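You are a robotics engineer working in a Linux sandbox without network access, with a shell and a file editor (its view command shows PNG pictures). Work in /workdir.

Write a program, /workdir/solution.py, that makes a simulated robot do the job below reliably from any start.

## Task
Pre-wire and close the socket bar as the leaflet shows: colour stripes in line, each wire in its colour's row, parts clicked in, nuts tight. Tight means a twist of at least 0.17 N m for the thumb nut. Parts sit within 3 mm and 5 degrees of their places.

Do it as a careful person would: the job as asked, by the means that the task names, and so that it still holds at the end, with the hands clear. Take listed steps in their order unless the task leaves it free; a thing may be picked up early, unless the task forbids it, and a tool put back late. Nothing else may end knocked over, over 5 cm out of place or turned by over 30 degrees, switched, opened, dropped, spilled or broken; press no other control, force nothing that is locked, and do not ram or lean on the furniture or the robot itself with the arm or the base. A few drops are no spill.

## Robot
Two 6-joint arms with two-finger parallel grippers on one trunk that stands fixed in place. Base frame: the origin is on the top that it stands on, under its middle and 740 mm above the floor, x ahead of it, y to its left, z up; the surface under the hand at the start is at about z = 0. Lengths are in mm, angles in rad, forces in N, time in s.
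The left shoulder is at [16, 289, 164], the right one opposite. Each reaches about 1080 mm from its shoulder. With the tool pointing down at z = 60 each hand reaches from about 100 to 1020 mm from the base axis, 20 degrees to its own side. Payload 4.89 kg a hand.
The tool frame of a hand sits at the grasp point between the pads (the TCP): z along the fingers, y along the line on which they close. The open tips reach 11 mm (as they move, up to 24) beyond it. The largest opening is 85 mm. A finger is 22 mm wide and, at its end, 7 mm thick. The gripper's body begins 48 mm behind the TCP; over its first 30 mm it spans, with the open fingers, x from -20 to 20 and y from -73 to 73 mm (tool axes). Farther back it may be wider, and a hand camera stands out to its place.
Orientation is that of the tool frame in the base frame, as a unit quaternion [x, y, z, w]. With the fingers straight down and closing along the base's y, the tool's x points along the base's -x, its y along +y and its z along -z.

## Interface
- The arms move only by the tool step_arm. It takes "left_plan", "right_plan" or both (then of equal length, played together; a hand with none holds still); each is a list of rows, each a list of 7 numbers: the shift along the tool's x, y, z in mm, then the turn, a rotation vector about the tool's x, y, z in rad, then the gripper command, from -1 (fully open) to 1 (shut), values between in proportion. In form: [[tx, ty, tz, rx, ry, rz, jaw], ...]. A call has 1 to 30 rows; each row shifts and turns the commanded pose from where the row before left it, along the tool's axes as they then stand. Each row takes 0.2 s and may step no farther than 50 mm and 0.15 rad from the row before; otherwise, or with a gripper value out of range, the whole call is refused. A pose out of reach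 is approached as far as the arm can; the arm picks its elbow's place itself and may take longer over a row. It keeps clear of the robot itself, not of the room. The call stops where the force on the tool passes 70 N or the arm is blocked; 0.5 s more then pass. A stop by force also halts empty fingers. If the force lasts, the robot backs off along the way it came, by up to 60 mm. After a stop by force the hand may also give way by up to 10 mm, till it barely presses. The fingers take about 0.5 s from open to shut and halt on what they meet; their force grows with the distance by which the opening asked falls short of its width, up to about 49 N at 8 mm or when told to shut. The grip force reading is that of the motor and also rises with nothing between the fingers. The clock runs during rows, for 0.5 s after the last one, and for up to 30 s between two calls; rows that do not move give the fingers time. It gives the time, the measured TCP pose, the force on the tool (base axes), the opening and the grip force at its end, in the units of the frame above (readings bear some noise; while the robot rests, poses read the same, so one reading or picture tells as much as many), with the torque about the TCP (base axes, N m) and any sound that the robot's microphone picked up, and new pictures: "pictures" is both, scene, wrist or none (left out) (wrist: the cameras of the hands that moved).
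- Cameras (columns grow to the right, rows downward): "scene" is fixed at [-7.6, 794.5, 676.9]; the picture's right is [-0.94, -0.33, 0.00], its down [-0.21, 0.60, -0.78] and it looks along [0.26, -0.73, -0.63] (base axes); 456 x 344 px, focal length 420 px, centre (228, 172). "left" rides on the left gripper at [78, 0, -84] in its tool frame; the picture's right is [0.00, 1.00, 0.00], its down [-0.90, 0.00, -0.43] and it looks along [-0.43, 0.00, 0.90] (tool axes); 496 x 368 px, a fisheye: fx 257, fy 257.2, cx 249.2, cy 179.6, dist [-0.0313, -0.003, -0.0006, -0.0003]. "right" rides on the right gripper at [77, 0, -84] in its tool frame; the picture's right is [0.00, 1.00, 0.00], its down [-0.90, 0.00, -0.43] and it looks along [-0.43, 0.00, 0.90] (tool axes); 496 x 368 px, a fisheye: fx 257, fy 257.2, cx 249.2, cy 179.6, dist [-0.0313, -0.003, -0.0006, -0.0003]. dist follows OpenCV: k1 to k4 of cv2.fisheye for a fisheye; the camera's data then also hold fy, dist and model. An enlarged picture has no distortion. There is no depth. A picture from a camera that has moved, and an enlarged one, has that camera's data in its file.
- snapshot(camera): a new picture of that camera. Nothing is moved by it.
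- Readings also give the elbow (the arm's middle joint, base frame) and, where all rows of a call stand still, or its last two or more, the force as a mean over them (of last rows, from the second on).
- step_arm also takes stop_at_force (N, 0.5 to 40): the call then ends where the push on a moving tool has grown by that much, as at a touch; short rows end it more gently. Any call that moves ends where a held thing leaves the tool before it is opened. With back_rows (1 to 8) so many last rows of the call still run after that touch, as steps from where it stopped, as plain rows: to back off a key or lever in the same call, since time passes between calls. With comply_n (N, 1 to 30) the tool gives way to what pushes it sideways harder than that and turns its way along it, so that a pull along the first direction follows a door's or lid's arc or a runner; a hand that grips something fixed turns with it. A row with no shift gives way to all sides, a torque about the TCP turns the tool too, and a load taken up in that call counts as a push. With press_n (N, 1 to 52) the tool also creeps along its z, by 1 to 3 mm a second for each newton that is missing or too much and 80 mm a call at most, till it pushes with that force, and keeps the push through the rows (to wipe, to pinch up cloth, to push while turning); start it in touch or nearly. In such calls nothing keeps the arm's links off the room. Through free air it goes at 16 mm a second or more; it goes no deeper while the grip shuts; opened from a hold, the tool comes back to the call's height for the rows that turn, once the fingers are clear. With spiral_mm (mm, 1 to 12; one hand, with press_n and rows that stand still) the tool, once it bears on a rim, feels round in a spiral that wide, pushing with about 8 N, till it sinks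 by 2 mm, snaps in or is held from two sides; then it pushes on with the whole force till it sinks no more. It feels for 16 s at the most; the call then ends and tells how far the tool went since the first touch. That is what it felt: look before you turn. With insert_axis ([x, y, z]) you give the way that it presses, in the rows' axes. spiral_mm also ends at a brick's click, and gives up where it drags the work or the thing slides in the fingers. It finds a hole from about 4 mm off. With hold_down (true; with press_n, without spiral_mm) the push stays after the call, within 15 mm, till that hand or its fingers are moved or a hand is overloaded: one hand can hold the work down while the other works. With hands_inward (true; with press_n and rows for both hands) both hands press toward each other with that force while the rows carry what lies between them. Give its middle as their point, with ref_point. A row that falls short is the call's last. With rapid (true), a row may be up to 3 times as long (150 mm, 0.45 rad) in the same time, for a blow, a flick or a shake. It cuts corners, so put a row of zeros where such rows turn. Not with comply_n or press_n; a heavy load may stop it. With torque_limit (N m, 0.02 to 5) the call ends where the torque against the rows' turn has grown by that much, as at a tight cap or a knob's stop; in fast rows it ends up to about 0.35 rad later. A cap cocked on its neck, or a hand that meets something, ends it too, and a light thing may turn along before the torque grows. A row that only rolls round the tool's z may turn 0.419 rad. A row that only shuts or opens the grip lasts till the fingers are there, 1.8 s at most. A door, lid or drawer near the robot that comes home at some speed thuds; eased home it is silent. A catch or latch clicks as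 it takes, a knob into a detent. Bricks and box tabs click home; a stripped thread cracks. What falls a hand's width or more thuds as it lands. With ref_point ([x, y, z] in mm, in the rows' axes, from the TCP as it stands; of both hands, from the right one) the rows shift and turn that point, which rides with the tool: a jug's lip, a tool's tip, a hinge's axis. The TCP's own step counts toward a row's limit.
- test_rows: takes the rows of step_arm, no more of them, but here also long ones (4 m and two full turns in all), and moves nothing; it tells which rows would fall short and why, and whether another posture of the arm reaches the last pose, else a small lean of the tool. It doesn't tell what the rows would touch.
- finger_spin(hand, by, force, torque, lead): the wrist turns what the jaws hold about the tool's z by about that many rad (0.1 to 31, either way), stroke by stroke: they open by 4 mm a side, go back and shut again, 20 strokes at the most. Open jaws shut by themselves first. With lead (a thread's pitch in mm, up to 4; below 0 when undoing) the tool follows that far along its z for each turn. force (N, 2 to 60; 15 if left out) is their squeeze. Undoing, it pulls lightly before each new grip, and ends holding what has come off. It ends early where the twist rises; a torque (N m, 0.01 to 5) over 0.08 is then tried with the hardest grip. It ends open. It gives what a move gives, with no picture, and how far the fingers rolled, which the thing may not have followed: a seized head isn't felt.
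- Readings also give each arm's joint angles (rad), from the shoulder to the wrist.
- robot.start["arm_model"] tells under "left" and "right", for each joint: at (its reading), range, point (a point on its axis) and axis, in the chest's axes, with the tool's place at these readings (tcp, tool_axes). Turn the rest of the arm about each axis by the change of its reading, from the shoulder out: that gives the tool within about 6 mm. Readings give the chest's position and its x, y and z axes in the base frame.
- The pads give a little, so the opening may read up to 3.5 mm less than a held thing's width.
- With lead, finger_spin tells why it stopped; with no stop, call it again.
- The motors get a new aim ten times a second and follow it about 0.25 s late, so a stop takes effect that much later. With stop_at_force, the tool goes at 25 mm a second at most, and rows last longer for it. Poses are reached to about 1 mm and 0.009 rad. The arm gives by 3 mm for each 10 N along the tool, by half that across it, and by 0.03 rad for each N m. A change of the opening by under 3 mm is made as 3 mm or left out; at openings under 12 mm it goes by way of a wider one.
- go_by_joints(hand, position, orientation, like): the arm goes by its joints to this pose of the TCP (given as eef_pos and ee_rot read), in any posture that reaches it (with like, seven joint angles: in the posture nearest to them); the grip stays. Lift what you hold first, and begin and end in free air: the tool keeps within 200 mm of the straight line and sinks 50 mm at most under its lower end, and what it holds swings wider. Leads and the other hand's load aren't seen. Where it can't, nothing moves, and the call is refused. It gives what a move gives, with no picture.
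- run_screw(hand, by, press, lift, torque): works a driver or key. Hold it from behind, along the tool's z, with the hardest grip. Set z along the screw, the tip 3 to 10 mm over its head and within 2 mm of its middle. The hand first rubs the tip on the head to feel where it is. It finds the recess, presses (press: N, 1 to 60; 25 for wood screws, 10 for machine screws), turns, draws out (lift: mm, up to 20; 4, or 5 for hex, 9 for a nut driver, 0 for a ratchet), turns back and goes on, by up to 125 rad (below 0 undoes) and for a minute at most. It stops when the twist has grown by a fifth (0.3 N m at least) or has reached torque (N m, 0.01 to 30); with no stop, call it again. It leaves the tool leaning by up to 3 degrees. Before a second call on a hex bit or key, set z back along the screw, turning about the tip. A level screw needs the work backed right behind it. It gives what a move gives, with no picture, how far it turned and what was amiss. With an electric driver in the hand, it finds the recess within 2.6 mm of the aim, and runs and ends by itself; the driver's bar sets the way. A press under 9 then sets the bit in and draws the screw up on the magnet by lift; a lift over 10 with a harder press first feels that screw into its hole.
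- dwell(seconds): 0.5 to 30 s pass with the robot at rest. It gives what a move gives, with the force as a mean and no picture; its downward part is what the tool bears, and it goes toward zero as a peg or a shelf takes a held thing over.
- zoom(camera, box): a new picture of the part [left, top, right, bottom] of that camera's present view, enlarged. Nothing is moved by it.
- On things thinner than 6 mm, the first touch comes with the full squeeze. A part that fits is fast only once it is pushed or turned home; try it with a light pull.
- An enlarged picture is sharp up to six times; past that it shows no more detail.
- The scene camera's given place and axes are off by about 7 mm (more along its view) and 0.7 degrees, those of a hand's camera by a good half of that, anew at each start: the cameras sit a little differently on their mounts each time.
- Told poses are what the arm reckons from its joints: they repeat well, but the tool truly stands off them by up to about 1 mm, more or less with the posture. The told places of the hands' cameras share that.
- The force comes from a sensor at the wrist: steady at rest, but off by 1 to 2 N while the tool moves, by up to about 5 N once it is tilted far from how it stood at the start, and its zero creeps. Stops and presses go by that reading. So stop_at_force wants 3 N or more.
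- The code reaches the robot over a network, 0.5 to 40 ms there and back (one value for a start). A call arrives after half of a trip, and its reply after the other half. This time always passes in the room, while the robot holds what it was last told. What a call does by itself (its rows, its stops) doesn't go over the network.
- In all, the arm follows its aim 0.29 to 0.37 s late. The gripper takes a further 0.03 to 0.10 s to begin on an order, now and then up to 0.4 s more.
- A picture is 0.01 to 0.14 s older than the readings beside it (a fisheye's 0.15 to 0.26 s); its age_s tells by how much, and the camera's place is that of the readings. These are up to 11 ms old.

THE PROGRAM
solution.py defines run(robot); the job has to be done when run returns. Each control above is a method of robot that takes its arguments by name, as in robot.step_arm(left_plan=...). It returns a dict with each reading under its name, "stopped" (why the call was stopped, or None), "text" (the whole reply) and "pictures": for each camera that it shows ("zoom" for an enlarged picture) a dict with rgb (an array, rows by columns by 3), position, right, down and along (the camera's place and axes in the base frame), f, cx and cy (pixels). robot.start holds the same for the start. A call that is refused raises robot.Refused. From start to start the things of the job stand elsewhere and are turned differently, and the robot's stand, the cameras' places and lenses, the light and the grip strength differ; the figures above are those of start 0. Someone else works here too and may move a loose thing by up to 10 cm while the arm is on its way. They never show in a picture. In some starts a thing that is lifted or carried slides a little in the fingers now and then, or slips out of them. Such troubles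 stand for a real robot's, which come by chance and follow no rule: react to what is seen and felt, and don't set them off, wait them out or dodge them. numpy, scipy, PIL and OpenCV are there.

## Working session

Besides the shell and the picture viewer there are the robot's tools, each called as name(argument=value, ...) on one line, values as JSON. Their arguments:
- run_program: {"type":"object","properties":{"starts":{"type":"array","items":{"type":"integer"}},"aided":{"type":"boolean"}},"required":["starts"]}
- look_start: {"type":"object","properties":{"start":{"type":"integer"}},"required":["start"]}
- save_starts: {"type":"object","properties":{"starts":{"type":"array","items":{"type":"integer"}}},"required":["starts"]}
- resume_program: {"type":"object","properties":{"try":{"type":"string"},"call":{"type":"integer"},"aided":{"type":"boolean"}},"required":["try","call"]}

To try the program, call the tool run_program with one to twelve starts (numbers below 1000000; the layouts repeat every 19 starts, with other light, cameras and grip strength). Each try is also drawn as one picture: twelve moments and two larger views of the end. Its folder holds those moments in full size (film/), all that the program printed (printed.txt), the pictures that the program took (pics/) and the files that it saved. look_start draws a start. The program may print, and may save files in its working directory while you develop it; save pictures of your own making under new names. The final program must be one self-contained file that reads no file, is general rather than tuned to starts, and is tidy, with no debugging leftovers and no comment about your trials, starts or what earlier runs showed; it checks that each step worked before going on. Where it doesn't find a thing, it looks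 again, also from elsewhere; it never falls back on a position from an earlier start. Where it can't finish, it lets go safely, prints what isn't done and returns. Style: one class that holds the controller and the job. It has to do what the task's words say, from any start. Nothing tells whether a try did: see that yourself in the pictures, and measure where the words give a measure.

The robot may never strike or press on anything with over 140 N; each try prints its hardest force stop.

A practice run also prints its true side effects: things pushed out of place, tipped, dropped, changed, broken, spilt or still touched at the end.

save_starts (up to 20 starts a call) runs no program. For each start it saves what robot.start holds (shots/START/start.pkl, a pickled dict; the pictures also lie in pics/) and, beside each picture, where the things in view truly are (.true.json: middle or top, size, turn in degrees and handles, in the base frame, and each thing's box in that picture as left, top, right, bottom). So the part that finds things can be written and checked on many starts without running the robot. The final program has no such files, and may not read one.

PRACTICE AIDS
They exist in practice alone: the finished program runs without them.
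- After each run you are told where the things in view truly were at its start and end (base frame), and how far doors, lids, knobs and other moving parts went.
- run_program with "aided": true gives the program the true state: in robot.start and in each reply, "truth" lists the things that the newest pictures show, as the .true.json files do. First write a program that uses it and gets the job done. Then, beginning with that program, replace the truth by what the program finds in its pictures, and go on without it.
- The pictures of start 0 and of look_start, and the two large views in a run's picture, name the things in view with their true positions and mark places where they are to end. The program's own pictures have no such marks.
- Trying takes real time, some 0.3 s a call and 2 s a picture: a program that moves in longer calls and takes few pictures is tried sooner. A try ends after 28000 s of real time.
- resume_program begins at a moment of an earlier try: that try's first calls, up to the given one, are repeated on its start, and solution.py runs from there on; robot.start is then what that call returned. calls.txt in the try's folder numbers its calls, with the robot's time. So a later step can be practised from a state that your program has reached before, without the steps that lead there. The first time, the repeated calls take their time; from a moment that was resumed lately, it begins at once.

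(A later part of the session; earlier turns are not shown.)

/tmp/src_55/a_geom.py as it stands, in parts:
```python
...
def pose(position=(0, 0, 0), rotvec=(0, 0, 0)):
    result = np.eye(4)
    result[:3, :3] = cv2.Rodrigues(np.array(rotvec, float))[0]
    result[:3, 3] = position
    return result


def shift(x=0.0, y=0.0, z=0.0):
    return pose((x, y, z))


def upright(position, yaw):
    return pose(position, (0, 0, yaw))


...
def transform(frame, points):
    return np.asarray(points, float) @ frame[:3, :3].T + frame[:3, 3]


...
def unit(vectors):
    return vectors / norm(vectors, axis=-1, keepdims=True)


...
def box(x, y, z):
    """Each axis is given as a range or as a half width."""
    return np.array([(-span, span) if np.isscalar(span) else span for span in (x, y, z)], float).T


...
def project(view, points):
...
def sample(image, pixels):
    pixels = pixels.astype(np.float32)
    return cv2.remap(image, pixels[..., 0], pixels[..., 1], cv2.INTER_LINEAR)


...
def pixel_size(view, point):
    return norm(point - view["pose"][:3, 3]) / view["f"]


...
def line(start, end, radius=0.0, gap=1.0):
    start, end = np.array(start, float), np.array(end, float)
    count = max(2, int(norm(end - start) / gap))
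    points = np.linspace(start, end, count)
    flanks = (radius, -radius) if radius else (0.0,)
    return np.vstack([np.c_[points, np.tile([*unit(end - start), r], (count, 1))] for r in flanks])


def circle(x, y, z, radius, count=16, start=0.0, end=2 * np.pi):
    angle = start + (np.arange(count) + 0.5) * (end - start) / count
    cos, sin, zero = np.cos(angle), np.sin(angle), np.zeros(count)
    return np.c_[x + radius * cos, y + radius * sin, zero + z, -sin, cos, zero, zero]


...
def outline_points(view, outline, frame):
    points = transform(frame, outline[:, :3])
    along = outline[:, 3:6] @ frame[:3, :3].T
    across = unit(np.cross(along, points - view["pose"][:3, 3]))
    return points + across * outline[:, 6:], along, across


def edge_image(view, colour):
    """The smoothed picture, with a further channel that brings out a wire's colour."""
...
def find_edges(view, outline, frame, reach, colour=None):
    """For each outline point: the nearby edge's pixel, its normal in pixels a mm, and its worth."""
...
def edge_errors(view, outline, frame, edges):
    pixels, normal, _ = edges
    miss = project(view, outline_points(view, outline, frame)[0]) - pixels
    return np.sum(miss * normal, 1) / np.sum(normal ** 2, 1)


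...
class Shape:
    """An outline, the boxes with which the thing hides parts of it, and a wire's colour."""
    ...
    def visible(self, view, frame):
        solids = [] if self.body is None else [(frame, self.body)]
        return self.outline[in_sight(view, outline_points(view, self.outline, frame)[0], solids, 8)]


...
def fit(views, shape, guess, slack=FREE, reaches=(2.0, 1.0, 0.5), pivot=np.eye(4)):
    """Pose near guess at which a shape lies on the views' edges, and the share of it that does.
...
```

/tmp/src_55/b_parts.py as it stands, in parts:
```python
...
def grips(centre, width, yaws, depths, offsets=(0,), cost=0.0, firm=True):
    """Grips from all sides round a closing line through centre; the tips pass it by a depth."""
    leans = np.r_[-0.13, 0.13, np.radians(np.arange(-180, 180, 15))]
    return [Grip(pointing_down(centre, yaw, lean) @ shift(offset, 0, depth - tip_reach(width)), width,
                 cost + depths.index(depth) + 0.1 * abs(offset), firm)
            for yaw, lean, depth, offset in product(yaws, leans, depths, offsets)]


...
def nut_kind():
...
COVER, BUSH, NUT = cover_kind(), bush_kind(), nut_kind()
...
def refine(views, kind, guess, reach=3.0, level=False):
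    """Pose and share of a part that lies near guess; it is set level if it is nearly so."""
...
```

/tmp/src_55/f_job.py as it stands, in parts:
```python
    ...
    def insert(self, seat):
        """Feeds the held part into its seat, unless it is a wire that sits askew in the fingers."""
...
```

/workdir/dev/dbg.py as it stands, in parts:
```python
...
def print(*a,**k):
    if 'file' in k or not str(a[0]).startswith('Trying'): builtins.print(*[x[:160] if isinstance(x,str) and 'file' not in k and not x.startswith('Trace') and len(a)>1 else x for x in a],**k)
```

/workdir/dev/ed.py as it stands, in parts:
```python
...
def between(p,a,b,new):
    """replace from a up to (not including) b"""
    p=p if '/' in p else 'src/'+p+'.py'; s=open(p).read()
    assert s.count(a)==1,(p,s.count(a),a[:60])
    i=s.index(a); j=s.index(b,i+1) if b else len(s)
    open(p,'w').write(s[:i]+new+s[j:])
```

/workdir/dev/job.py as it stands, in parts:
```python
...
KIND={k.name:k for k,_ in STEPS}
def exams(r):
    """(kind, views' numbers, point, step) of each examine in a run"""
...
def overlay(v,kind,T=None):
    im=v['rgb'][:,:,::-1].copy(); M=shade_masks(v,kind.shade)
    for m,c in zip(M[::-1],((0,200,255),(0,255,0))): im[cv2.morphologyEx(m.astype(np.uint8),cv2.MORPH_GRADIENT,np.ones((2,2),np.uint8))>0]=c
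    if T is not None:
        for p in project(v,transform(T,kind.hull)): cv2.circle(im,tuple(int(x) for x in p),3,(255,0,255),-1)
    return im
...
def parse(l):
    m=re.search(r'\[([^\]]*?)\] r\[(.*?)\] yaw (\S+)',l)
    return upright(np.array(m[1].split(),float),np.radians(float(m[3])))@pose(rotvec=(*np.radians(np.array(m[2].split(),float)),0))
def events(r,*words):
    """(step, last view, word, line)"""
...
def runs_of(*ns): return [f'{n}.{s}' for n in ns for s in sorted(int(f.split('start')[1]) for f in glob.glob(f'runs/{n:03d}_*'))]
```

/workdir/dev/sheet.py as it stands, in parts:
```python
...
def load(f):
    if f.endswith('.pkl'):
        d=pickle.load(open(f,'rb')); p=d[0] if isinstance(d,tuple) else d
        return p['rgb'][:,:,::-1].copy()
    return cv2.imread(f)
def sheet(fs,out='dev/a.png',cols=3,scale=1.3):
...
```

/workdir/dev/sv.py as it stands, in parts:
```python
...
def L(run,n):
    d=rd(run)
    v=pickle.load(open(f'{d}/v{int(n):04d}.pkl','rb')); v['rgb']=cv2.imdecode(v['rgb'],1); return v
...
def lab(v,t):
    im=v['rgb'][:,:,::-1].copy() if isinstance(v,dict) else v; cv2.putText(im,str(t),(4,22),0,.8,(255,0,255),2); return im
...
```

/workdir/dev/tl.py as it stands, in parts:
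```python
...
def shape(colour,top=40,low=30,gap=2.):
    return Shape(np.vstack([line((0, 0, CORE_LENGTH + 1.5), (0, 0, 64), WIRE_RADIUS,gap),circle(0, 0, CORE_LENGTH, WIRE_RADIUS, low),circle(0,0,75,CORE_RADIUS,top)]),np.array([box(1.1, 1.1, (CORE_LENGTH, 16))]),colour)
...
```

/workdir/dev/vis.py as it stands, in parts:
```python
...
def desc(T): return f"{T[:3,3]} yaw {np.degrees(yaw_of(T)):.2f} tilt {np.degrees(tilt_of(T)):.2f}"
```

```bash
cd /workdir && ls runs/055_start224 | grep -v '^v0' | head -20; grep -i "thumb" -r runs/055_start224/*.txt runs/055_start224/*.json 2>/dev/null | grep -v log.txt | cut -c1-400 | head; cat dev/sv.py | head -40; sed -n 1,60p src/a_geom.py
```

```text
calls.txt
film
film.png
log.txt
pics
printed.txt
solution.py
states.pkl
runs/055_start224/printed.txt:Stopped: the thumb nut could not be fitted. Not fitted: thumb nut
import sys; sys.path.insert(0,'dev')
from vis import *
import glob
def rd(run):
    a=str(run).split('.'); return sorted(glob.glob(f'runs/{int(a[0]):03d}_start'+(a[1] if len(a)>1 else '*')))[0]
def L(run,n):
    d=rd(run)
    v=pickle.load(open(f'{d}/v{int(n):04d}.pkl','rb')); v['rgb']=cv2.imdecode(v['rgb'],1); return v
def nums(run): return sorted(int(f[-8:-4]) for f in glob.glob(rd(run)+'/v[0-9]*.pkl'))
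def lab(v,t):
    im=v['rgb'][:,:,::-1].copy() if isinstance(v,dict) else v; cv2.putText(im,str(t),(4,22),0,.8,(255,0,255),2); return im
if __name__=='__main__':
    run,cols,scale=sys.argv[1],int(sys.argv[2]),float(sys.argv[3]); ns=[]
    for a in sys.argv[4:] or ['0-9999']:
        lo,hi=(a.split('-')*2)[:2]; ns+=[n for n in nums(run) if int(lo)<=n<=int(hi)]
    sheet([lab(L(run,n),n) for n in ns],cols=cols,scale=scale)
def gridded(v,plane,half,cell=.08,tick=5):
    im,g=rectify(v,plane,half,cell); im=im[::-1,:,::-1].astype(np.uint8).copy(); H=im.shape[0]
    for x in np.arange(-(half[0]//tick)*tick,half[0]+.1,tick):
        for y in np.arange(-(half[1]//tick)*tick,half[1]+.1,tick):
            cv2.drawMarker(im,(int(round((x+half[0])/cell)),H-1-int(round((y+half[1])/cell))),(255,0,255) if x or y else (0,255,255),0,7)
    return im
"""Assembles the socket bar: modules, link wires, tail wires, back cover, cable bush, thumb nuts.

Lengths are in mm and poses are 4x4 matrices. Every part has its x axis along the bar, toward the
end with the colour patches, and its z axis up; the red row then lies at +y. The origin of a wire
is at its lower tips, that of any other part in the middle of its top face.
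"""
from contextlib import suppress
from dataclasses import dataclass, replace
from itertools import combinations, product

import cv2
import numpy as np
from numpy.linalg import inv, norm
from scipy.ndimage import binary_fill_holes
from scipy.optimize import least_squares
from scipy.spatial.transform import Rotation

HANDS = ("left", "right")
OTHER = {"left": "right", "right": "left"}
SIDE = {"left": -1, "right": 1}
WRIST_OFFSET = 134.0
CARRY_HEIGHT = 60.0
STIFFNESS = 3.0
OUTWARD_GIVE = 0.045
TURN_GIVE = 0.03
FINGER_ROOM = 11.0
PICK_HOVER = 55.0
NUT_TORQUE = 0.25
ROWS = {"green": 0.0, "red": 15.0, "blue": -15.0}
PLATE_TOP = 20.5
MAT_TOP = -12.5
RACK_TOP = -2.5
LEAFLET_Y = -215.0
PATCH_X = 105.5
WINDOWS_X = (72.0, 24.0, -24.0, -72.0)
TAILS_X = 84.0
LABEL_X = -20.0
STUDS_X = (-122.0, 122.0)
SURVEY_X = (400, 250, 80, -90, -260)
STUD_HEIGHT = 53.2
MODULE_TOP = 14.4
COVER_TOP = 41.0
BUSH_TOP = 51.6
NUT_TOP = 56.0
HOLE_X = 12.0
HOLE_DEPTH = 9.5
WIRE_RADIUS = 1.65
CORE_RADIUS = 0.87
CORE_LENGTH = 10.0
LINK_HEIGHT = 28.7
BEND_RADIUS = 5.0
# Turn against the bar, pitch, distance and sideways offset of the views that calibrate a camera.
CALIBRATION_VIEWS = ((-1.6, 0.0, 280, 0), (-1.3, 0.5, 215, -70), (-0.6, -0.15, 215, 0),
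                     (0.0, 0.45, 300, -90), (0.6, -0.15, 215, 0), (1.3, 0.5, 215, 70),
                     (1.8, 0.1, 230, 70))


# ---------------------------------------------------------------- geometry

def pose(position=(0, 0, 0), rotvec=(0, 0, 0)):
```

```bash
cd /workdir && sed -n 60,401p src/a_geom.py
```

```text
def pose(position=(0, 0, 0), rotvec=(0, 0, 0)):
    result = np.eye(4)
    result[:3, :3] = cv2.Rodrigues(np.array(rotvec, float))[0]
    result[:3, 3] = position
    return result


def shift(x=0.0, y=0.0, z=0.0):
    return pose((x, y, z))


def upright(position, yaw):
    return pose(position, (0, 0, yaw))


def pointing_down(position, yaw=0.0, pitch=0.0):
    """Tool pose with the fingers down; its camera stands behind it, as seen along yaw."""
    return upright(position, yaw) @ pose(rotvec=(0, np.pi + pitch, 0))


def transform(frame, points):
    return np.asarray(points, float) @ frame[:3, :3].T + frame[:3, 3]


def rotvec_of(frame):
    return Rotation.from_matrix(frame[:3, :3]).as_rotvec()


def yaw_of(frame):
    return np.arctan2(frame[1, 0], frame[0, 0])


def heading_of(tool):
    """The yaw of pointing_down that leads to a tool pose."""
    return np.arctan2(-tool[0, 1], tool[1, 1])


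def tilt_of(frame):
    return np.arccos(np.clip(frame[2, 2], -1, 1))


def distance(first, second):
    return norm(first[:3, 3] - second[:3, 3])


def angle_between(first, second):
    return norm(rotvec_of(inv(first) @ second))


def interpolate(start, path, step, turn):
    """Poses from start straight through those of path, no farther apart than a step and a turn."""
    poses = [start]
    for goal in path:
        here = poses[-1]
        way, spin = goal[:3, 3] - here[:3, 3], rotvec_of(inv(here) @ goal)
        count = int(max(norm(way) / step, norm(spin) / turn)) + 1
        poses += [shift(*(part * way)) @ here @ pose(rotvec=part * spin) for part in np.linspace(0, 1, count + 1)[1:]]
    return poses


def wrap(angle):
    return (angle + np.pi) % (2 * np.pi) - np.pi


def unit(vectors):
    return vectors / norm(vectors, axis=-1, keepdims=True)


# ---------------------------------------------------------------- boxes
# A box is its lowest and its highest corner; a solid is a pose with a stack of boxes in it.

def box(x, y, z):
    """Each axis is given as a range or as a half width."""
    return np.array([(-span, span) if np.isscalar(span) else span for span in (x, y, z)], float).T


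def corners(boxes):
    return np.array([corner for each in boxes for corner in product(*each.T)])


def edge_points(each):
    """Points along the edges of a box."""
    return np.vstack([np.linspace(a, b, int(norm(b - a) / 3) + 2)
                      for a, b in combinations(corners([each]), 2) if np.sum(a != b) == 1])


def least_gap(boxes, points):
    """The least distance from boxes to points in their frame; below zero where one is inside."""
    beyond = np.maximum(boxes[:, None, 0] - points, points - boxes[:, None, 1])
    gaps = norm(np.maximum(beyond, 0), axis=2) + np.minimum(beyond.max(2), 0)
    return gaps.min(initial=100.0)


def hidden_by(frame, boxes, eye, points):
    eye, points = transform(inv(frame), eye), transform(inv(frame), points)
    crossings = (boxes[:, :, None] - eye) / (points - eye + 1e-9)
    enter, leave = crossings.min(1).max(2), crossings.max(1).min(2)
    return np.any((enter < leave) & (enter < 1) & (enter > 0), 0)


def arm_length(height):
    """How far from its base an arm can hold its wrist at a height."""
    return 925 - (height - 250) ** 2 / 950


def tip_reach(opening):
    """How far the finger tips stand beyond the TCP."""
    return np.sqrt(57.0 ** 2 - (opening / 2 - 6.2) ** 2) - 33.0


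def gripper_boxes(opening, closing_to=85.0):
    """Fingers with the room that they sweep, linkage, body, camera and wrist in the tool frame."""
    shut, inner = min(opening, closing_to) / 2, opening / 2
    tip = tip_reach(2 * shut)
    finger = [(11, 6.5, (tip - 38, tip)), (8, 13.5, (tip - 44, tip - 6.5)),
              (14, 20, (tip - 44, tip - 39))]
    boxes = [box(x, sorted((s * shut, s * (inner + y))), z) for x, y, z in finger for s in (1, -1)]
    return np.array(boxes + [box(14, inner + 32, (-48, tip - 44)),
                             box(19, min(73, inner + 42), (-60, tip - 55)),
                             box(20, 73, (-100, -48)), box((-56, 100), 20, (-123, -80)),
                             box(45, 45, (-310, -95))])


# ---------------------------------------------------------------- cameras
# A view is a picture with its camera's true pose and the solids that may hide things in it.

def camera_pose(picture):
    result = shift(*picture["position"])
    axes = np.column_stack([picture["right"], picture["down"], picture["along"]])
    result[:3, :3] = Rotation.from_matrix(axes).as_matrix()
    return result


def project(view, points):
    x, y, z = np.moveaxis((points - view["pose"][:3, 3]) @ view["pose"][:3, :3], -1, 0)
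    if view.get("model") == "fisheye":
        radius = np.hypot(x, y) + 1e-9
        angle = np.arctan2(radius, z)
        bent = angle * (1 + sum(k * angle ** (2 * i + 2) for i, k in enumerate(view["dist"])))
        x, y = x * bent / radius, y * bent / radius
    else:
        x, y = x / np.maximum(z, 1), y / np.maximum(z, 1)
    return np.stack([view["cx"] - 0.5 + view["f"] * x,
                     view["cy"] - 0.5 + view.get("fy", view["f"]) * y], -1)


def point_at(view, pixel, height):
    """The point at a height that a pixel of an enlarged picture shows."""
    eye = view["pose"][:3, 3]
    ray = view["pose"][:3, :3] @ (*(pixel - (view["cx"], view["cy"])), view["f"])
    return eye + ray * (height - eye[2]) / ray[2]


def sample(image, pixels):
    pixels = pixels.astype(np.float32)
    return cv2.remap(image, pixels[..., 0], pixels[..., 1], cv2.INTER_LINEAR)


def in_sight(view, points, solids=(), margin=2):
    pixels, size = project(view, points), np.array(view["rgb"].shape[1::-1])
    seen = np.all((pixels > margin) & (pixels < size - 1 - margin), -1)
    for frame, boxes in [*view["solids"], *solids]:
        seen &= ~hidden_by(frame, boxes, view["pose"][:3, 3], points)
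    return seen


def pixel_size(view, point):
    return norm(point - view["pose"][:3, 3]) / view["f"]


def rectify(view, plane, half_size, cell):
    """The view laid flat on a plane's xy, black where it shows nothing, and each cell's place."""
    xs, ys = (np.arange(-half, half + cell / 2, cell) for half in half_size)
    grid = np.stack(np.meshgrid(xs, ys, [0.0]), -1)[:, :, 0]
    points = transform(plane, grid)
    seen = in_sight(view, points.reshape(-1, 3)).reshape(*grid.shape[:2], 1)
    return (sample(view["rgb"], project(view, points)) + np.float32(0.1)) * seen, grid


def covered_by(view, solids):
    """The pixels of a view that lie within the outlines of solids."""
    covered = np.zeros(view["rgb"].shape[:2], np.uint8)
    for frame, each in solids:
        points = transform(frame, edge_points(each))
        points = points[transform(inv(view["pose"]), points)[:, 2] > 20]
        if len(points):
            cv2.fillConvexPoly(covered, cv2.convexHull(project(view, points).astype(np.int32)), 1)
    return covered > 0


def colour_strength(image, colour):
    red, green, blue = np.moveaxis(np.log(image.astype(np.float32) + 12), -1, 0)
    if colour == "red":
        return np.minimum((red - np.maximum(green, blue)) / 0.38, (red + blue - 2 * green) / 0.5)
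    if colour == "blue":
        return np.minimum((blue - red) / 0.62, (blue - green) / 0.18)
    return np.minimum((green - red) / 0.55, (green - blue) / 0.12)


def blobs(mask, grid, smallest, largest):
    """The cells, in plane coordinates, of every patch of the mask whose area is within limits."""
    count, labels, stats, _ = cv2.connectedComponentsWithStats(mask.astype(np.uint8))
    area = stats[:, cv2.CC_STAT_AREA] * (grid[0, 1, 0] - grid[0, 0, 0]) ** 2
    return [grid[labels == i] for i in range(1, count) if smallest <= area[i] <= largest]


# ---------------------------------------------------------------- outlines and their fit
# An outline is an array of rows: a point, the edge's direction there, and a signed radius that is
# zero for a sharp edge and otherwise stands for one flank of a round rod.

def line(start, end, radius=0.0, gap=1.0):
    start, end = np.array(start, float), np.array(end, float)
    count = max(2, int(norm(end - start) / gap))
    points = np.linspace(start, end, count)
    flanks = (radius, -radius) if radius else (0.0,)
    return np.vstack([np.c_[points, np.tile([*unit(end - start), r], (count, 1))] for r in flanks])


def circle(x, y, z, radius, count=16, start=0.0, end=2 * np.pi):
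    angle = start + (np.arange(count) + 0.5) * (end - start) / count
    cos, sin, zero = np.cos(angle), np.sin(angle), np.zeros(count)
    return np.c_[x + radius * cos, y + radius * sin, zero + z, -sin, cos, zero, zero]


def rectangle(x, y, z, length, width, corner=1.5, gap=1.0):
    a, b = length / 2, width / 2
    return np.vstack([line((x - a + corner, y + s * b, z), (x + a - corner, y + s * b, z), gap=gap)
                      for s in (1, -1)] +
                     [line((x + s * a, y - b + corner, z), (x + s * a, y + b - corner, z), gap=gap)
                      for s in (1, -1)])


def rounded(z, length, width, radius):
    """A rectangle round the z axis whose corners are arcs."""
    arcs = [circle(x * (length / 2 - radius), y * (width / 2 - radius), z, radius, 6,
                   i * np.pi / 2, (i + 1) * np.pi / 2)
            for i, (x, y) in enumerate(((1, 1), (-1, 1), (-1, -1), (1, -1)))]
    return np.vstack([rectangle(0, 0, z, length, width, radius - 0.1), *arcs])


def moved(outline, frame):
    return np.c_[transform(frame, outline[:, :3]), outline[:, 3:6] @ frame[:3, :3].T, outline[:, 6]]


def outline_points(view, outline, frame):
    points = transform(frame, outline[:, :3])
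    along = outline[:, 3:6] @ frame[:3, :3].T
    across = unit(np.cross(along, points - view["pose"][:3, 3]))
    return points + across * outline[:, 6:], along, across


def edge_image(view, colour):
    """The smoothed picture, with a further channel that brings out a wire's colour."""
    if ("edges", colour) not in view:
        image = np.sqrt(view["rgb"].astype(np.float32) + 8)
        if colour:
            image = np.dstack([0.6 * image, 5 * np.clip(colour_strength(view["rgb"], colour), 0.3, 1.3)])
        view["edges", colour] = cv2.GaussianBlur(image, (0, 0), 1.0)
    return view["edges", colour]


def find_edges(view, outline, frame, reach, colour=None):
    """For each outline point: the nearby edge's pixel, its normal in pixels a mm, and its worth."""
    points, along, across = outline_points(view, outline, frame)
    pixels = project(view, points)
    tangent = unit(project(view, points + 0.1 * along) - pixels)
    normal = tangent[:, ::-1] * (1, -1)
    normal *= np.sum((project(view, points + across) - pixels) * normal, 1, keepdims=True)
    step = 0.7 / np.median(norm(normal, axis=1))
    offsets = np.arange(-int(reach / step) - 3, int(reach / step) + 4) * step
    profile = sample(edge_image(view, colour), pixels[:, None] + offsets[:, None] * normal[:, None])
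    rise = profile[:, 2:] - profile[:, :-2]
    slope = norm(rise, axis=2)
    if colour:
        slope *= rise[..., 3] * np.sign(outline[:, 6:]) < 0.05
    offsets = offsets[1:-1]
    peaks = (slope[:, 1:-1] >= slope[:, :-2]) & (slope[:, 1:-1] > slope[:, 2:])
    merit = np.sqrt(slope[:, 1:-1]) * peaks * np.exp(-0.7 * (offsets[1:-1] / reach) ** 2)
    best, index = merit.argmax(1) + 1, np.arange(len(points))
    before, peak, after = slope[index, best - 1], slope[index, best], slope[index, best + 1]
    found = offsets[best] + step * 0.5 * (after - before) / (2 * peak - before - after + 1e-6)
    worth = np.clip(peak / 0.5, 0, 1) * (peak > 0.1) * (merit.max(1) > 0)
    return pixels + np.clip(found, -2 * reach, 2 * reach)[:, None] * normal, normal, worth


def edge_errors(view, outline, frame, edges):
    pixels, normal, _ = edges
    miss = project(view, outline_points(view, outline, frame)[0]) - pixels
    return np.sum(miss * normal, 1) / np.sum(normal ** 2, 1)


@dataclass
class Shape:
    """An outline, the boxes with which the thing hides parts of it, and a wire's colour."""
    outline: np.ndarray
    body: np.ndarray = None
    colour: str = None

    def visible(self, view, frame):
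        solids = [] if self.body is None else [(frame, self.body)]
        return self.outline[in_sight(view, outline_points(view, self.outline, frame)[0], solids, 8)]


EVIDENCE = 600.0
FREE = (20, 20, 20, 0.5, 0.5, 0.5)
LEVEL = (20, 20, 20, 0, 0, 0.5)


def fit(views, shape, guess, slack=FREE, reaches=(2.0, 1.0, 0.5), pivot=np.eye(4)):
    """Pose near guess at which a shape lies on the views' edges, and the share of it that does.

    slack tells how far the pose may well differ from guess, along and about the axes of pivot, a
    frame within the shape.
    """
    slack, change = np.array(slack, float), np.zeros(6)
    before, after = guess @ pivot, inv(pivot)

    def placed(values):
        return before @ pose(*(values * slack).reshape(2, 3)) @ after

    def misses(values):
        frame = placed(values)
        return np.concatenate([edge_errors(v, o, frame, e) for (v, o), e in zip(seen, edges)])

    for reach in reaches:
        seen = [(view, shape.visible(view, placed(change))) for view in views]
        seen = [(view, part) for view, part in seen if len(part) > 10]
        if not seen:
            return guess, 0.0
        edges = [find_edges(view, part, placed(change), reach, shape.colour) for view, part in seen]
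        worth = np.concatenate([e[2] for e in edges])
        for widths in reach * np.geomspace(0.8, 0.25, 8).reshape(2, 4):
            errors, step = misses(change), np.zeros(6)
            slopes = np.column_stack([misses(change + nudge) - errors for nudge in 1e-3 * np.eye(6)]) * 1e3
            for width in widths:
                weights = EVIDENCE / len(worth) * worth / (1 + ((errors + slopes @ step) / width) ** 2) ** 2
                weighted = slopes.T * weights
                step = -np.linalg.solve(weighted @ slopes + np.eye(6), weighted @ errors + change)
            change = change + step
    close = max(0.42, pixel_size(views[0], before[:3, 3]))
    matched = (np.abs(misses(change)) < close) & (worth > 0)
    return placed(change), matched.sum() / max(len(matched), 0.2 * len(shape.outline))
```

```bash
cd /workdir && cat > dev/y.py <<'EOP'
import sys; sys.path.insert(0,'dev')
from job import *
r='55.224'; E=[e for e in exams(r) if e[0] is NUT]
print([(e[1][-1]) for e in E])
ims=[]
for e in [E[0],E[3],E[7],E[10]]:
    for n in e[1]:
        v=L(r,n); ims.append(lab(overlay(v,NUT),n)); print(n,v['hand'],v['pose'][:3,3].round(0),v['pose'][:3,2].round(2))
sheet(ims,cols=6,scale=0.45)
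EOP
python3 dev/y.py
```

```text
[566, 596, 610, 647, 661, 674, 687, 721, 733, 745, 757, 769, 781, 793, 805, 817, 829, 841, 853]
560 left [ 421. -155.  258.] [-0.64 -0.05 -0.77]
563 left [228. -62. 259.] [ 0.36 -0.53 -0.77]
566 left [ 244. -275.  258.] [ 0.28  0.58 -0.77]
641 left [ 422. -181.  205.] [-0.64 -0.04 -0.77]
644 left [231. -84. 205.] [ 0.35 -0.54 -0.77]
647 left [ 244. -298.  205.] [ 0.28  0.58 -0.77]
715 right [326. -62. 196.] [-0.11 -0.63 -0.77]
718 right [ 187. -225.  197.] [ 0.6   0.22 -0.77]
721 right [ 399. -263.  197.] [-0.49  0.41 -0.77]
751 right [324. -62. 194.] [-0.11 -0.63 -0.77]
754 right [ 186. -226.  194.] [ 0.6   0.22 -0.77]
757 right [ 398. -262.  194.] [-0.5   0.41 -0.77]
```

View /workdir/dev/a.png

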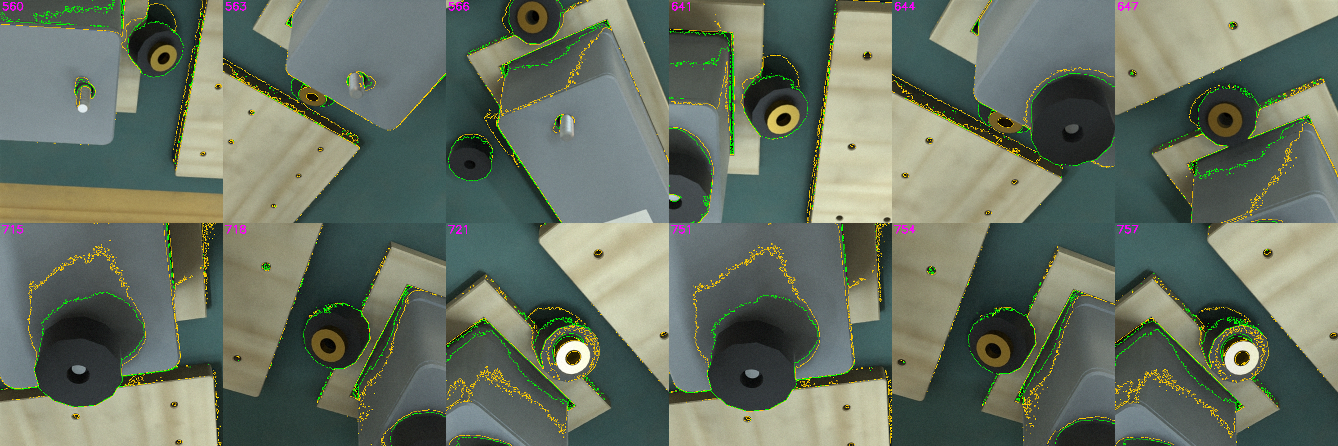

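```bash
cd /workdir && sed -n 1,40p dev/vis.py | cut -c1-220 && cat > dev/y.py <<'EOP'
import sys; sys.path.insert(0,'dev')
from job import *
r='55.224'
V=[L(r,n) for n in (641,647,718,721)]
g=upright((299,-184,12),np.radians(-82))@pose(rotvec=(np.radians(168),0,0))
T,s=refine(V,NUT,g,2.0); print(desc(T),s,transform(T,NUT.extent.mean(0)))
ims=[]
for mark in (0,1):
  for v in V:
    im=np.clip(255*(v['rgb'][:,:,::-1]/255.)**0.55,0,255).astype(np.uint8).copy()
    if mark:
        o=NUT.shape.visible(v,T)
        for p in project(v,outline_points(v,o,T)[0]): cv2.circle(im,tuple(int(round(x)) for x in p),1,(255,0,255),-1)
    c=project(v,transform(T,(0,0,-7))).astype(int)
    ims.append(cv2.resize(im[c[1]-100:c[1]+100,c[0]-100:c[0]+100],None,fx=1.7,fy=1.7))
sheet(ims,cols=4,scale=1)
EOP
python3 dev/y.py
```

```text
import sys,pickle; sys.path.insert(0,'dev'); sys.path.insert(0,'src')
exec(open("src/a_geom.py").read()); exec(open("src/b_parts.py").read())
from sheet import sheet
np.set_printoptions(precision=2,suppress=True,linewidth=170)
def oldview(f,h):
    import meas
    q=meas.load(f,h); q['pose']=camera_pose(q); q['cx']+=.5; q['cy']+=.5; return q
def draw(v,outline,T,s=2,col=(255,0,255),im=None):
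    if im is None: im=cv2.resize(v['rgb'][:,:,::-1],None,fx=s,fy=s,interpolation=cv2.INTER_CUBIC)
    for u in project(v,outline_points(v,outline,T)[0]):
        if np.all(np.abs(u)<5000): cv2.circle(im,(int((u[0]+.5)*s),int((u[1]+.5)*s)),1,col,-1)
    return im
def desc(T): return f"{T[:3,3]} yaw {np.degrees(yaw_of(T)):.2f} tilt {np.degrees(tilt_of(T)):.2f}"
[ 299.35 -184.03   11.98] yaw -81.38 tilt 167.15 0.6796610169491526 [ 300.9  -183.43   19.3 ]
```

View /workdir/dev/a.png

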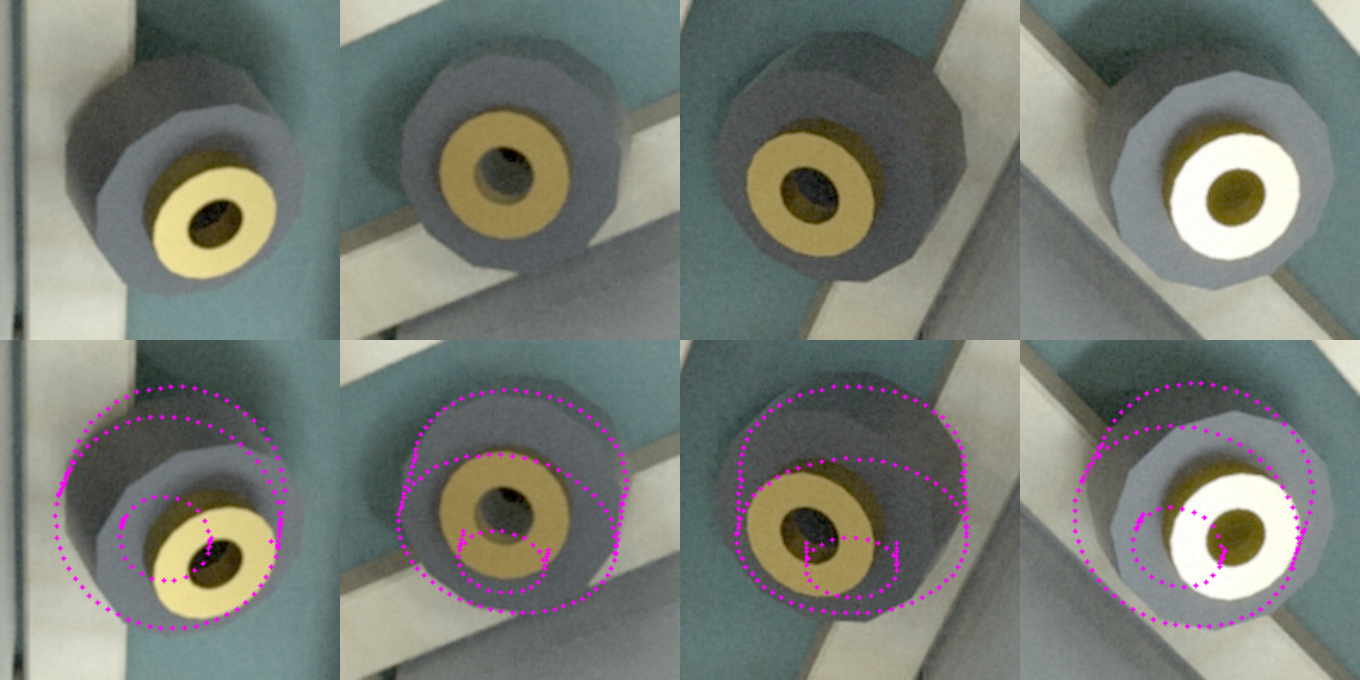

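```bash
cd /workdir && cat > dev/y.py <<'EOP'
import sys; sys.path.insert(0,'dev')
from job import *
r='55.224'
V=[L(r,n) for n in (641,647,718,721)]
def shape(rc,h,H=15,R=12.2):
    outline = np.vstack([circle(0, 0, -0.5, R, 60), circle(0, 0, -h, R, 60), circle(0, 0, -0.3, 3.25, 30),
                         line((0, 0, 1-h), (0, 0, -1), R), line((0, 0, .5-H), (0, 0, -h-.5), rc, 0.5),
                         circle(0, 0, -H, rc, 36), circle(0,0,-H,3.2,20)])
    body = np.array([box(r * np.cos(a), r * np.sin(a), z) for a in np.linspace(0.2, 1.37, 5) for r,z in ((11.8,(.2-h,-.7)),(rc-.4,(.2-H,-h)))])
    return Shape(outline,body)
best=[]
for rc,h in product((6.5,7,7.5),(11,12,12.5)):
    g=pose((299,-186,19),(np.radians(-150),0,0))@shift(z=7.5)
    S=shape(rc,h); T,s=fit(V,S,g,(3,3,3,.2,.2,0),(2.5,1.5,1,.6),shift(z=-7)); print(rc,h,desc(T),round(s,2),transform(T,(0,0,-7.5))); best.append((s,T,S))
s,T,S=max(best,key=lambda b:b[0])
ims=[]
for v in V:
    im=np.clip(255*(v['rgb'][:,:,::-1]/255.)**0.55,0,255).astype(np.uint8).copy()
    o=S.visible(v,T)
    for p in project(v,outline_points(v,o,T)[0]): cv2.circle(im,tuple(int(round(x)) for x in p),0,(255,0,255),-1)
    c=project(v,transform(T,(0,0,-7))).astype(int)
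    ims.append(cv2.resize(im[c[1]-100:c[1]+100,c[0]-100:c[0]+100],None,fx=1.7,fy=1.7))
# held views
for rr,n in (('55.224',534),('55.224',537),('55.224',520),('55.224',524)):
    v=L(rr,n); ims.append(cv2.resize(np.clip(255*(v['rgb'][:,:,::-1]/255.)**0.55,0,255).astype(np.uint8),(340,340)))
sheet(ims,cols=4,scale=1)
EOP
python3 dev/y.py
```

```text
6.5 11 [ 299.72 -182.94   12.66] yaw -0.08 tilt 158.41 0.76 [ 299.7  -185.7    19.63]
6.5 12 [ 299.85 -182.74   12.06] yaw 0.02 tilt 158.75 0.78 [ 299.85 -185.45   19.05]
6.5 12.5 [ 299.76 -182.58   11.6 ] yaw 0.14 tilt 158.77 0.78 [ 299.8  -185.3    18.59]
7 11 [ 299.68 -182.99   12.71] yaw 0.03 tilt 158.81 0.94 [ 299.69 -185.71   19.7 ]
7 12 [ 299.93 -182.85   12.34] yaw -0.67 tilt 158.83 0.84 [ 299.73 -185.55   19.34]
7 12.5 [ 299.6  -182.92   12.36] yaw -0.21 tilt 159.04 0.8 [ 299.54 -185.6    19.36]
7.5 11 [ 299.74 -182.95   12.63] yaw -0.12 tilt 158.41 0.81 [ 299.7  -185.71   19.61]
7.5 12 [ 299.83 -182.78   12.06] yaw 0.04 tilt 158.93 0.8 [ 299.84 -185.48   19.06]
7.5 12.5 [ 299.7  -182.62   11.6 ] yaw 0.15 tilt 158.95 0.77 [ 299.75 -185.31   18.59]
```

View /workdir/dev/a.png

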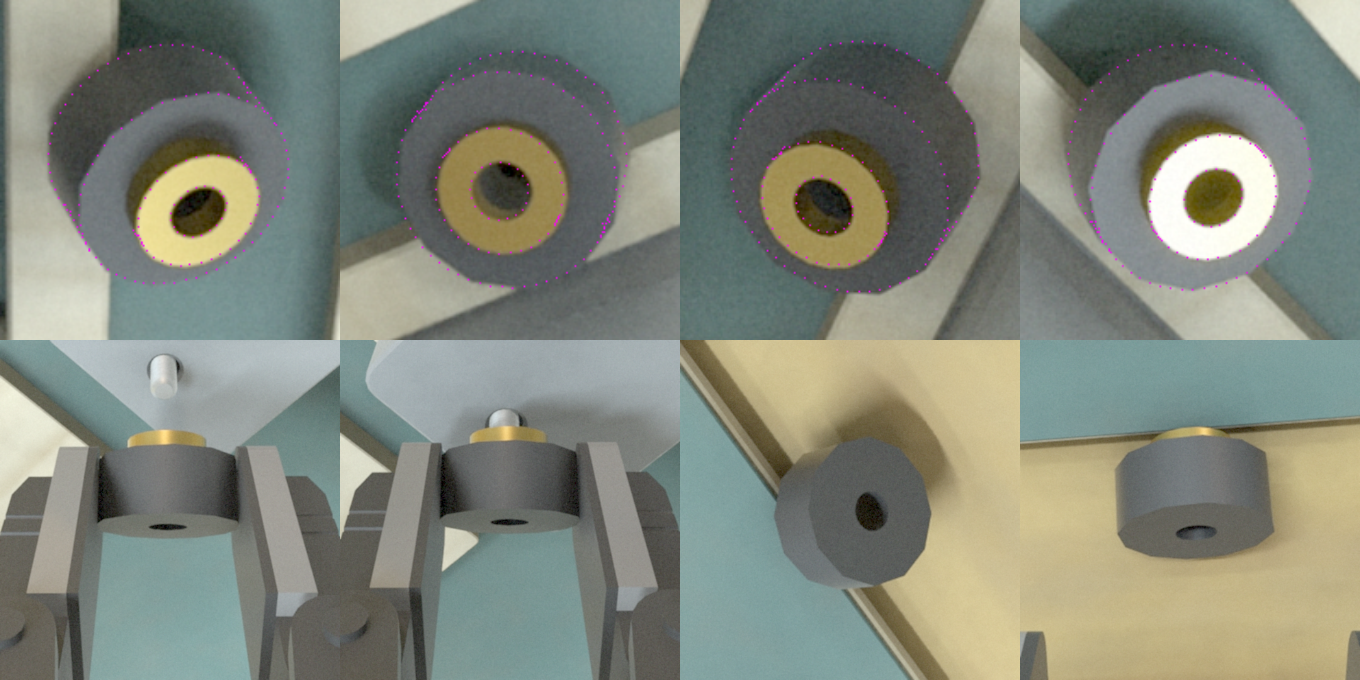

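```bash
cd /workdir && PYTHONPATH=dev python3 - <<'EOP'
from ed import *
between('b_parts','def nut_kind():','    options = grips((0, 0, -5.5), 24.8','''def nut_kind():
    outline = np.vstack([circle(0, 0, -0.5, 12.2, 60), circle(0, 0, -11, 12.2, 60), circle(0, 0, -15, 7, 36),
                         circle(0, 0, -0.3, 3.25, 30), circle(0, 0, -15, 3.25, 20),
                         line((0, 0, -10), (0, 0, -1), 12.2), line((0, 0, -14.5), (0, 0, -11.5), 7, 0.5)])
    body = np.array([box(radius * np.cos(a), radius * np.sin(a), heights) for a in np.linspace(0.2, 1.37, 5)
                     for radius, heights in ((11.8, (-10.8, -0.7)), (6.6, (-14.8, -11)))])
''')
EOP
sed -n '/^def nut_kind/,/^ALONG/p' src/b_parts.py; cat dev/ed.py; grep -h "noted thumb\|inspect thumb" runs/055_start224/log.txt runs/04*_start205/log.txt | cut -c1-150 | head -12; nproc
```

```text
def nut_kind():
    outline = np.vstack([circle(0, 0, -0.5, 12.2, 60), circle(0, 0, -11, 12.2, 60), circle(0, 0, -15, 7, 36),
                         circle(0, 0, -0.3, 3.25, 30), circle(0, 0, -15, 3.25, 20),
                         line((0, 0, -10), (0, 0, -1), 12.2), line((0, 0, -14.5), (0, 0, -11.5), 7, 0.5)])
    body = np.array([box(radius * np.cos(a), radius * np.sin(a), heights) for a in np.linspace(0.2, 1.37, 5)
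                     for radius, heights in ((11.8, (-10.8, -0.7)), (6.6, (-14.8, -11)))])
    options = grips((0, 0, -5.5), 24.8, np.arange(8) * np.pi / 4, (6, 2))
    return Kind("thumb nut", "black", box(12.4, 12.4, (-15, 0)), ring(12, (-10.8, -0.3)), Shape(outline, body),
                options, ((0, 0, -6), 24), surround=22, hover=42, entry=16, home=10, pushes=(), turns=8,
                slack=(5, 5, 2, 0.1, 0.1, 0), rests=((0, 0, 0), (0, np.pi / 2, 0)))


ALONG, ACROSS = (0.0, np.pi), (np.pi / 2, -np.pi / 2)
def sub(p,a,b):
    p=p if '/' in p else 'src/'+p+'.py'; s=open(p).read()
    assert s.count(a)==1,(p,s.count(a),a[:60])
    open(p,'w').write(s.replace(a,b))
def between(p,a,b,new):
    """replace from a up to (not including) b"""
    p=p if '/' in p else 'src/'+p+'.py'; s=open(p).read()
    assert s.count(a)==1,(p,s.count(a),a[:60])
    i=s.index(a); j=s.index(b,i+1) if b else len(s)
    open(p,'w').write(s[:i]+new+s[j:])
   noted thumb nut [ 374.34 -124.23   24.48] r[0. 0.] yaw -54.75
   noted thumb nut [ 503.81 -345.35   16.48] r[0. 0.] yaw 175.58
   inspect thumb nut [ 507.55 -345.02   16.12] r[0. 0.] yaw 175.58 0.82 d 3.77
   inspect thumb nut [ 296.77 -165.64   83.96] r[0. 0.] yaw 133.63 0.67 d 1.92
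   inspect thumb nut [ 373.06 -122.49   24.47] r[0. 0.] yaw -54.75 0.96 d 2.17
   inspect thumb nut [ 369.6  -125.93   23.62] r[0. 0.] yaw -54.75 0.67 d 4.68
   noted thumb nut [ 300.12 -184.7    22.07] r[0. 0.] yaw 148.65
   inspect thumb nut [ 303.88 -184.15   22.24] r[0. 0.] yaw 148.65 0.84 d 3.81
   inspect thumb nut [ 303.47 -181.9    22.36] r[0. 0.] yaw 148.65 0.78 d 2.29
   noted thumb nut [ 373.28 -125.23   23.83] r[0. 0.] yaw -156.61
   noted thumb nut [ 503.06 -345.92   15.83] r[0. 0.] yaw -175.27
   noted thumb nut [ 373.43 -125.91   23.39] r[0. 0.] yaw -177.50
2
```

```bash
cd /workdir && for d in runs/*_start15 runs/*_start34 runs/*_start205 runs/*_start224; do echo $d; grep -h "inspect thumb\|locate thumb" $d/log.txt | cut -c1-120 | head -4; done; python3 - <<'EOP'
import json,glob
for s in range(100,120):
    for f in sorted(glob.glob(f'shots/{s}/**/*scene*.true.json',recursive=True))[:1]:
        T=json.load(open(f)); T=T['things'] if isinstance(T,dict) else T
        bar=[t for t in T if 'frame' in t['name'] or 'jig' in t['name']][:1]
        print(s,s%19,[(t['centre'],t.get('tilt')) for t in bar],[(t['centre'],t.get('tilt')) for t in T if 'nut' in t['name'] or 'bush' in t['name']])
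EOP
```

```text
runs/035_start15
   locate thumb nut [ 509.96 -343.5    12.64] r[136.67   3.35] yaw -176.61 0.7 d 6.6
   locate thumb nut [ 509.14 -343.88   12.87] r[142.01   0.39] yaw -176.06 0.64 d 0.93
   locate thumb nut [ 499.55 -340.87   13.99] r[-3.12 89.74] yaw 153.97 0.78 d 7.11
   locate thumb nut [ 499.21 -341.58   13.02] r[-1.71 88.23] yaw 158.70 0.7 d 1.25
runs/036_start15
runs/039_start15
runs/042_start15
   inspect thumb nut [ 504.59 -344.57   16.4 ] r[0. 0.] yaw 171.89 0.77 d 0.79
   locate thumb nut [ 508.66 -344.13   16.74] r[ -1.26 -41.87] yaw -178.17 0.99 d 0.08 misfit 0.01
   inspect thumb nut [ 372.95 -122.2    24.39] r[0. 0.] yaw -151.12 0.95 d 1.99
   locate thumb nut [ 373.18 -122.45   23.68] r[0. 0.] yaw -151.12 0.94 d 0.79 misfit 0.03
runs/025_start34
runs/049_start205
   inspect thumb nut [ 503.62 -345.97   15.85] r[0. 0.] yaw 172.34 0.48 d 0.63
   locate thumb nut [ 508.1  -345.6    16.98] r[ -0.05 -41.53] yaw -179.86 0.99 d 0.08 misfit 0.0
   inspect thumb nut [ 373.28 -124.22   24.5 ] r[0. 0.] yaw -177.50 0.98 d 2.03
   locate thumb nut [ 373.25 -124.06   23.99] r[0. 0.] yaw -177.50 0.98 d 0.54 misfit 0.02
runs/055_start224
   inspect thumb nut [ 507.55 -345.02   16.12] r[0. 0.] yaw 175.58 0.82 d 3.77
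   locate thumb nut [ 506.96 -345.31   16.22] r[0. 0.] yaw 175.61 0.71 d 0.66 misfit 0.43
   inspect thumb nut [ 296.77 -165.64   83.96] r[0. 0.] yaw 133.63 0.67 d 1.92
   inspect thumb nut [ 373.06 -122.49   24.47] r[0. 0.] yaw -54.75 0.96 d 2.17
100 5 [] []
101 6 [] []
102 7 [] []
103 8 [] [([360.0, 225.0, 15.0], 0), ([313.0, -84.0, 16.0], 0), ([408.0, -208.0, 16.0], 0)]
104 9 [] []
105 10 [] []
106 11 [] []
107 12 [] []
108 13 [] []
109 14 [] []
110 15 [] []
111 16 [] []
112 17 [] []
113 18 [] []
114 0 [] []
115 1 [] []
116 2 [] []
117 3 [] []
118 4 [] []
119 5 [] [([386.0, 318.0, 15.0], 0), ([411.0, -89.0, 16.0], 0), ([341.0, -209.0, 16.0], 0)]
```

```bash
cd /workdir && cat > dev/shares.py <<'EOP'
import sys; sys.path.insert(0,'dev')
from job import *
def peaks(view,outline,frame,reach,colour):
    points, along, across = outline_points(view, outline, frame)
    e=find_edges(view,outline,frame,reach,colour)
    n=unit(e[1]); im=edge_image(view,colour)
    r=sample(im,(e[0]+.7*n)[:,None])[:,0]-sample(im,(e[0]-.7*n)[:,None])[:,0]
    t=n[:,::-1]*(1,-1)
    q=sample(im,(e[0]+.7*t)[:,None])[:,0]-sample(im,(e[0]-.7*t)[:,None])[:,0]
    return np.abs(edge_errors(view,outline,frame,e)),e[2],norm(r,axis=1),norm(q,axis=1)
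def shares(v,kind,T):
    o=kind.shape.visible(v,T)
    if len(o)<11: return None
    reach=max(0.6,pixel_size(v,T[:3,3]))
    err,w,p,q=peaks(v,o,T,reach,kind.shape.colour); im=edge_image(v,kind.shape.colour)
    noise=0.7*np.median(norm(im[:,2:]-im[:,:-2],axis=2))
    m=(err<max(.42,pixel_size(v,T[:3,3])))&(w>0); N=max(len(m),.2*len(kind.shape.outline))
    return [noise]+[x.sum()/N for x in (m,m&(p>2*noise),m&(p>3*noise),m&(p>2*q),m&(p>2*q)&(p>2*noise))]
rng=np.random.default_rng(0); R=[]
for r in runs_of(50,55):
    for step,n,w,l in events(r,'inspect','locate'):
        kind=KIND[' '.join(l.split()[1:3])]; T=parse(l); v=L(r,n)
        a=shares(v,kind,T)
        ang=rng.random()*6.28; W=shift(7*np.cos(ang),7*np.sin(ang))@T
        W=fit([v],kind.shape,W,(1,1,1,0,0,0.05),(1.5,1,.6))[0]
        b=shares(v,kind,W)
        if a and b: R.append((r,n,w,kind.name,a,b))
pickle.dump(R,open('/tmp/shares.pkl','wb'))
EOP
time python3 dev/shares.py; cat > dev/y.py <<'EOP'
import pickle,numpy as np
np.set_printoptions(precision=2,suppress=True,linewidth=170)
R=pickle.load(open('/tmp/shares.pkl','rb'))
print('noise',np.percentile([x[4][0] for x in R],[0,10,50,90,100]))
for k in ('switch','socket','link','tail','cover','bush','nut'):
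  for w in ('inspect','locate'):
    S=[x for x in R if k in x[3] and x[2]==w]; A=np.array([x[4][1:] for x in S]); B=np.array([x[5][1:] for x in S])
    print(k,w,len(S),'right 5%',np.percentile(A,5,axis=0),'med',np.median(A,0),'| wrong med',np.median(B,0),'max',B.max(0))
for x in R:
    if 'nut' in x[3] and x[0]=='55.224': print(x[:3],np.array(x[4]))
EOP
python3 dev/y.py
```

```text
noise [0.01 0.02 0.03 0.06 0.12]
switch inspect 27 right 5% [0.78 0.78 0.77 0.74 0.74] med [1. 1. 1. 1. 1.] | wrong med [0.31 0.31 0.21 0.26 0.23] max [0.67 0.49 0.47 0.41 0.36]
switch locate 29 right 5% [0.67 0.67 0.67 0.66 0.66] med [0.99 0.99 0.99 0.99 0.99] | wrong med [0.29 0.29 0.21 0.22 0.2 ] max [0.78 0.52 0.42 0.47 0.39]
socket inspect 83 right 5% [0.6  0.55 0.53 0.41 0.41] med [1. 1. 1. 1. 1.] | wrong med [0.29 0.27 0.23 0.21 0.19] max [0.62 0.41 0.38 0.41 0.38]
socket locate 90 right 5% [0.65 0.65 0.65 0.61 0.61] med [1. 1. 1. 1. 1.] | wrong med [0.3  0.26 0.23 0.22 0.2 ] max [0.55 0.47 0.41 0.38 0.35]
link inspect 221 right 5% [0.87 0.87 0.87 0.82 0.82] med [0.94 0.94 0.94 0.87 0.87] | wrong med [0.35 0.35 0.34 0.26 0.26] max [0.69 0.69 0.69 0.59 0.59]
link locate 225 right 5% [0.87 0.87 0.87 0.8  0.8 ] med [0.95 0.95 0.95 0.87 0.87] | wrong med [0.32 0.32 0.32 0.23 0.23] max [0.81 0.81 0.81 0.7  0.7 ]
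tail inspect 75 right 5% [0.93 0.93 0.93 0.86 0.86] med [0.99 0.99 0.99 0.95 0.95] | wrong med [0.23 0.23 0.2  0.14 0.14] max [0.87 0.87 0.87 0.79 0.79]
tail locate 76 right 5% [0.89 0.89 0.89 0.86 0.86] med [0.99 0.99 0.99 0.96 0.96] | wrong med [0.24 0.24 0.24 0.15 0.15] max [0.9  0.9  0.89 0.81 0.81]
cover inspect 25 right 5% [0.9 0.9 0.9 0.9 0.9] med [0.94 0.94 0.94 0.94 0.94] | wrong med [0.3  0.3  0.29 0.24 0.24] max [0.66 0.64 0.63 0.6  0.6 ]
cover locate 25 right 5% [0.88 0.88 0.88 0.88 0.88] med [0.94 0.94 0.94 0.94 0.94] | wrong med [0.37 0.27 0.22 0.25 0.21] max [0.76 0.67 0.65 0.68 0.64]
bush inspect 24 right 5% [0.95 0.95 0.92 0.87 0.87] med [0.99 0.99 0.99 0.97 0.97] | wrong med [0.57 0.55 0.46 0.47 0.46] max [0.82 0.81 0.75 0.71 0.71]
bush locate 24 right 5% [0.9  0.9  0.9  0.89 0.89] med [0.97 0.97 0.97 0.95 0.95] | wrong med [0.64 0.63 0.56 0.53 0.5 ] max [0.83 0.81 0.73 0.73 0.73]
nut inspect 53 right 5% [0.73 0.57 0.35 0.46 0.42] med [0.96 0.96 0.96 0.94 0.94] | wrong med [0.37 0.37 0.22 0.23 0.21] max [0.8  0.69 0.46 0.5  0.5 ]
nut locate 51 right 5% [0.81 0.81 0.8  0.74 0.74] med [0.94 0.94 0.94 0.92 0.92] | wrong med [0.38 0.38 0.24 0.27 0.27] max [0.86 0.74 0.46 0.56 0.54]
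('55.224', 520, 'inspect') [0.06 0.77 0.64 0.43 0.46 0.42]
('55.224', 524, 'locate') [0.06 0.71 0.69 0.51 0.54 0.53]
('55.224', 557, 'inspect') [0.06 0.69 0.55 0.34 0.43 0.33]
('55.224', 573, 'inspect') [0.06 0.96 0.96 0.95 0.93 0.93]
('55.224', 577, 'locate') [0.06 0.96 0.96 0.95 0.93 0.93]
('55.224', 587, 'inspect') [0.06 0.75 0.59 0.24 0.51 0.42]
('55.224', 614, 'locate') [0.06 0.84 0.84 0.82 0.8  0.8 ]
('55.224', 707, 'inspect') [0.08 0.82 0.61 0.35 0.53 0.45]
('55.224', 712, 'inspect') [0.08 0.79 0.53 0.34 0.46 0.36]
real	0m35.088s
user	0m29.838s
sys	0m4.092s
```

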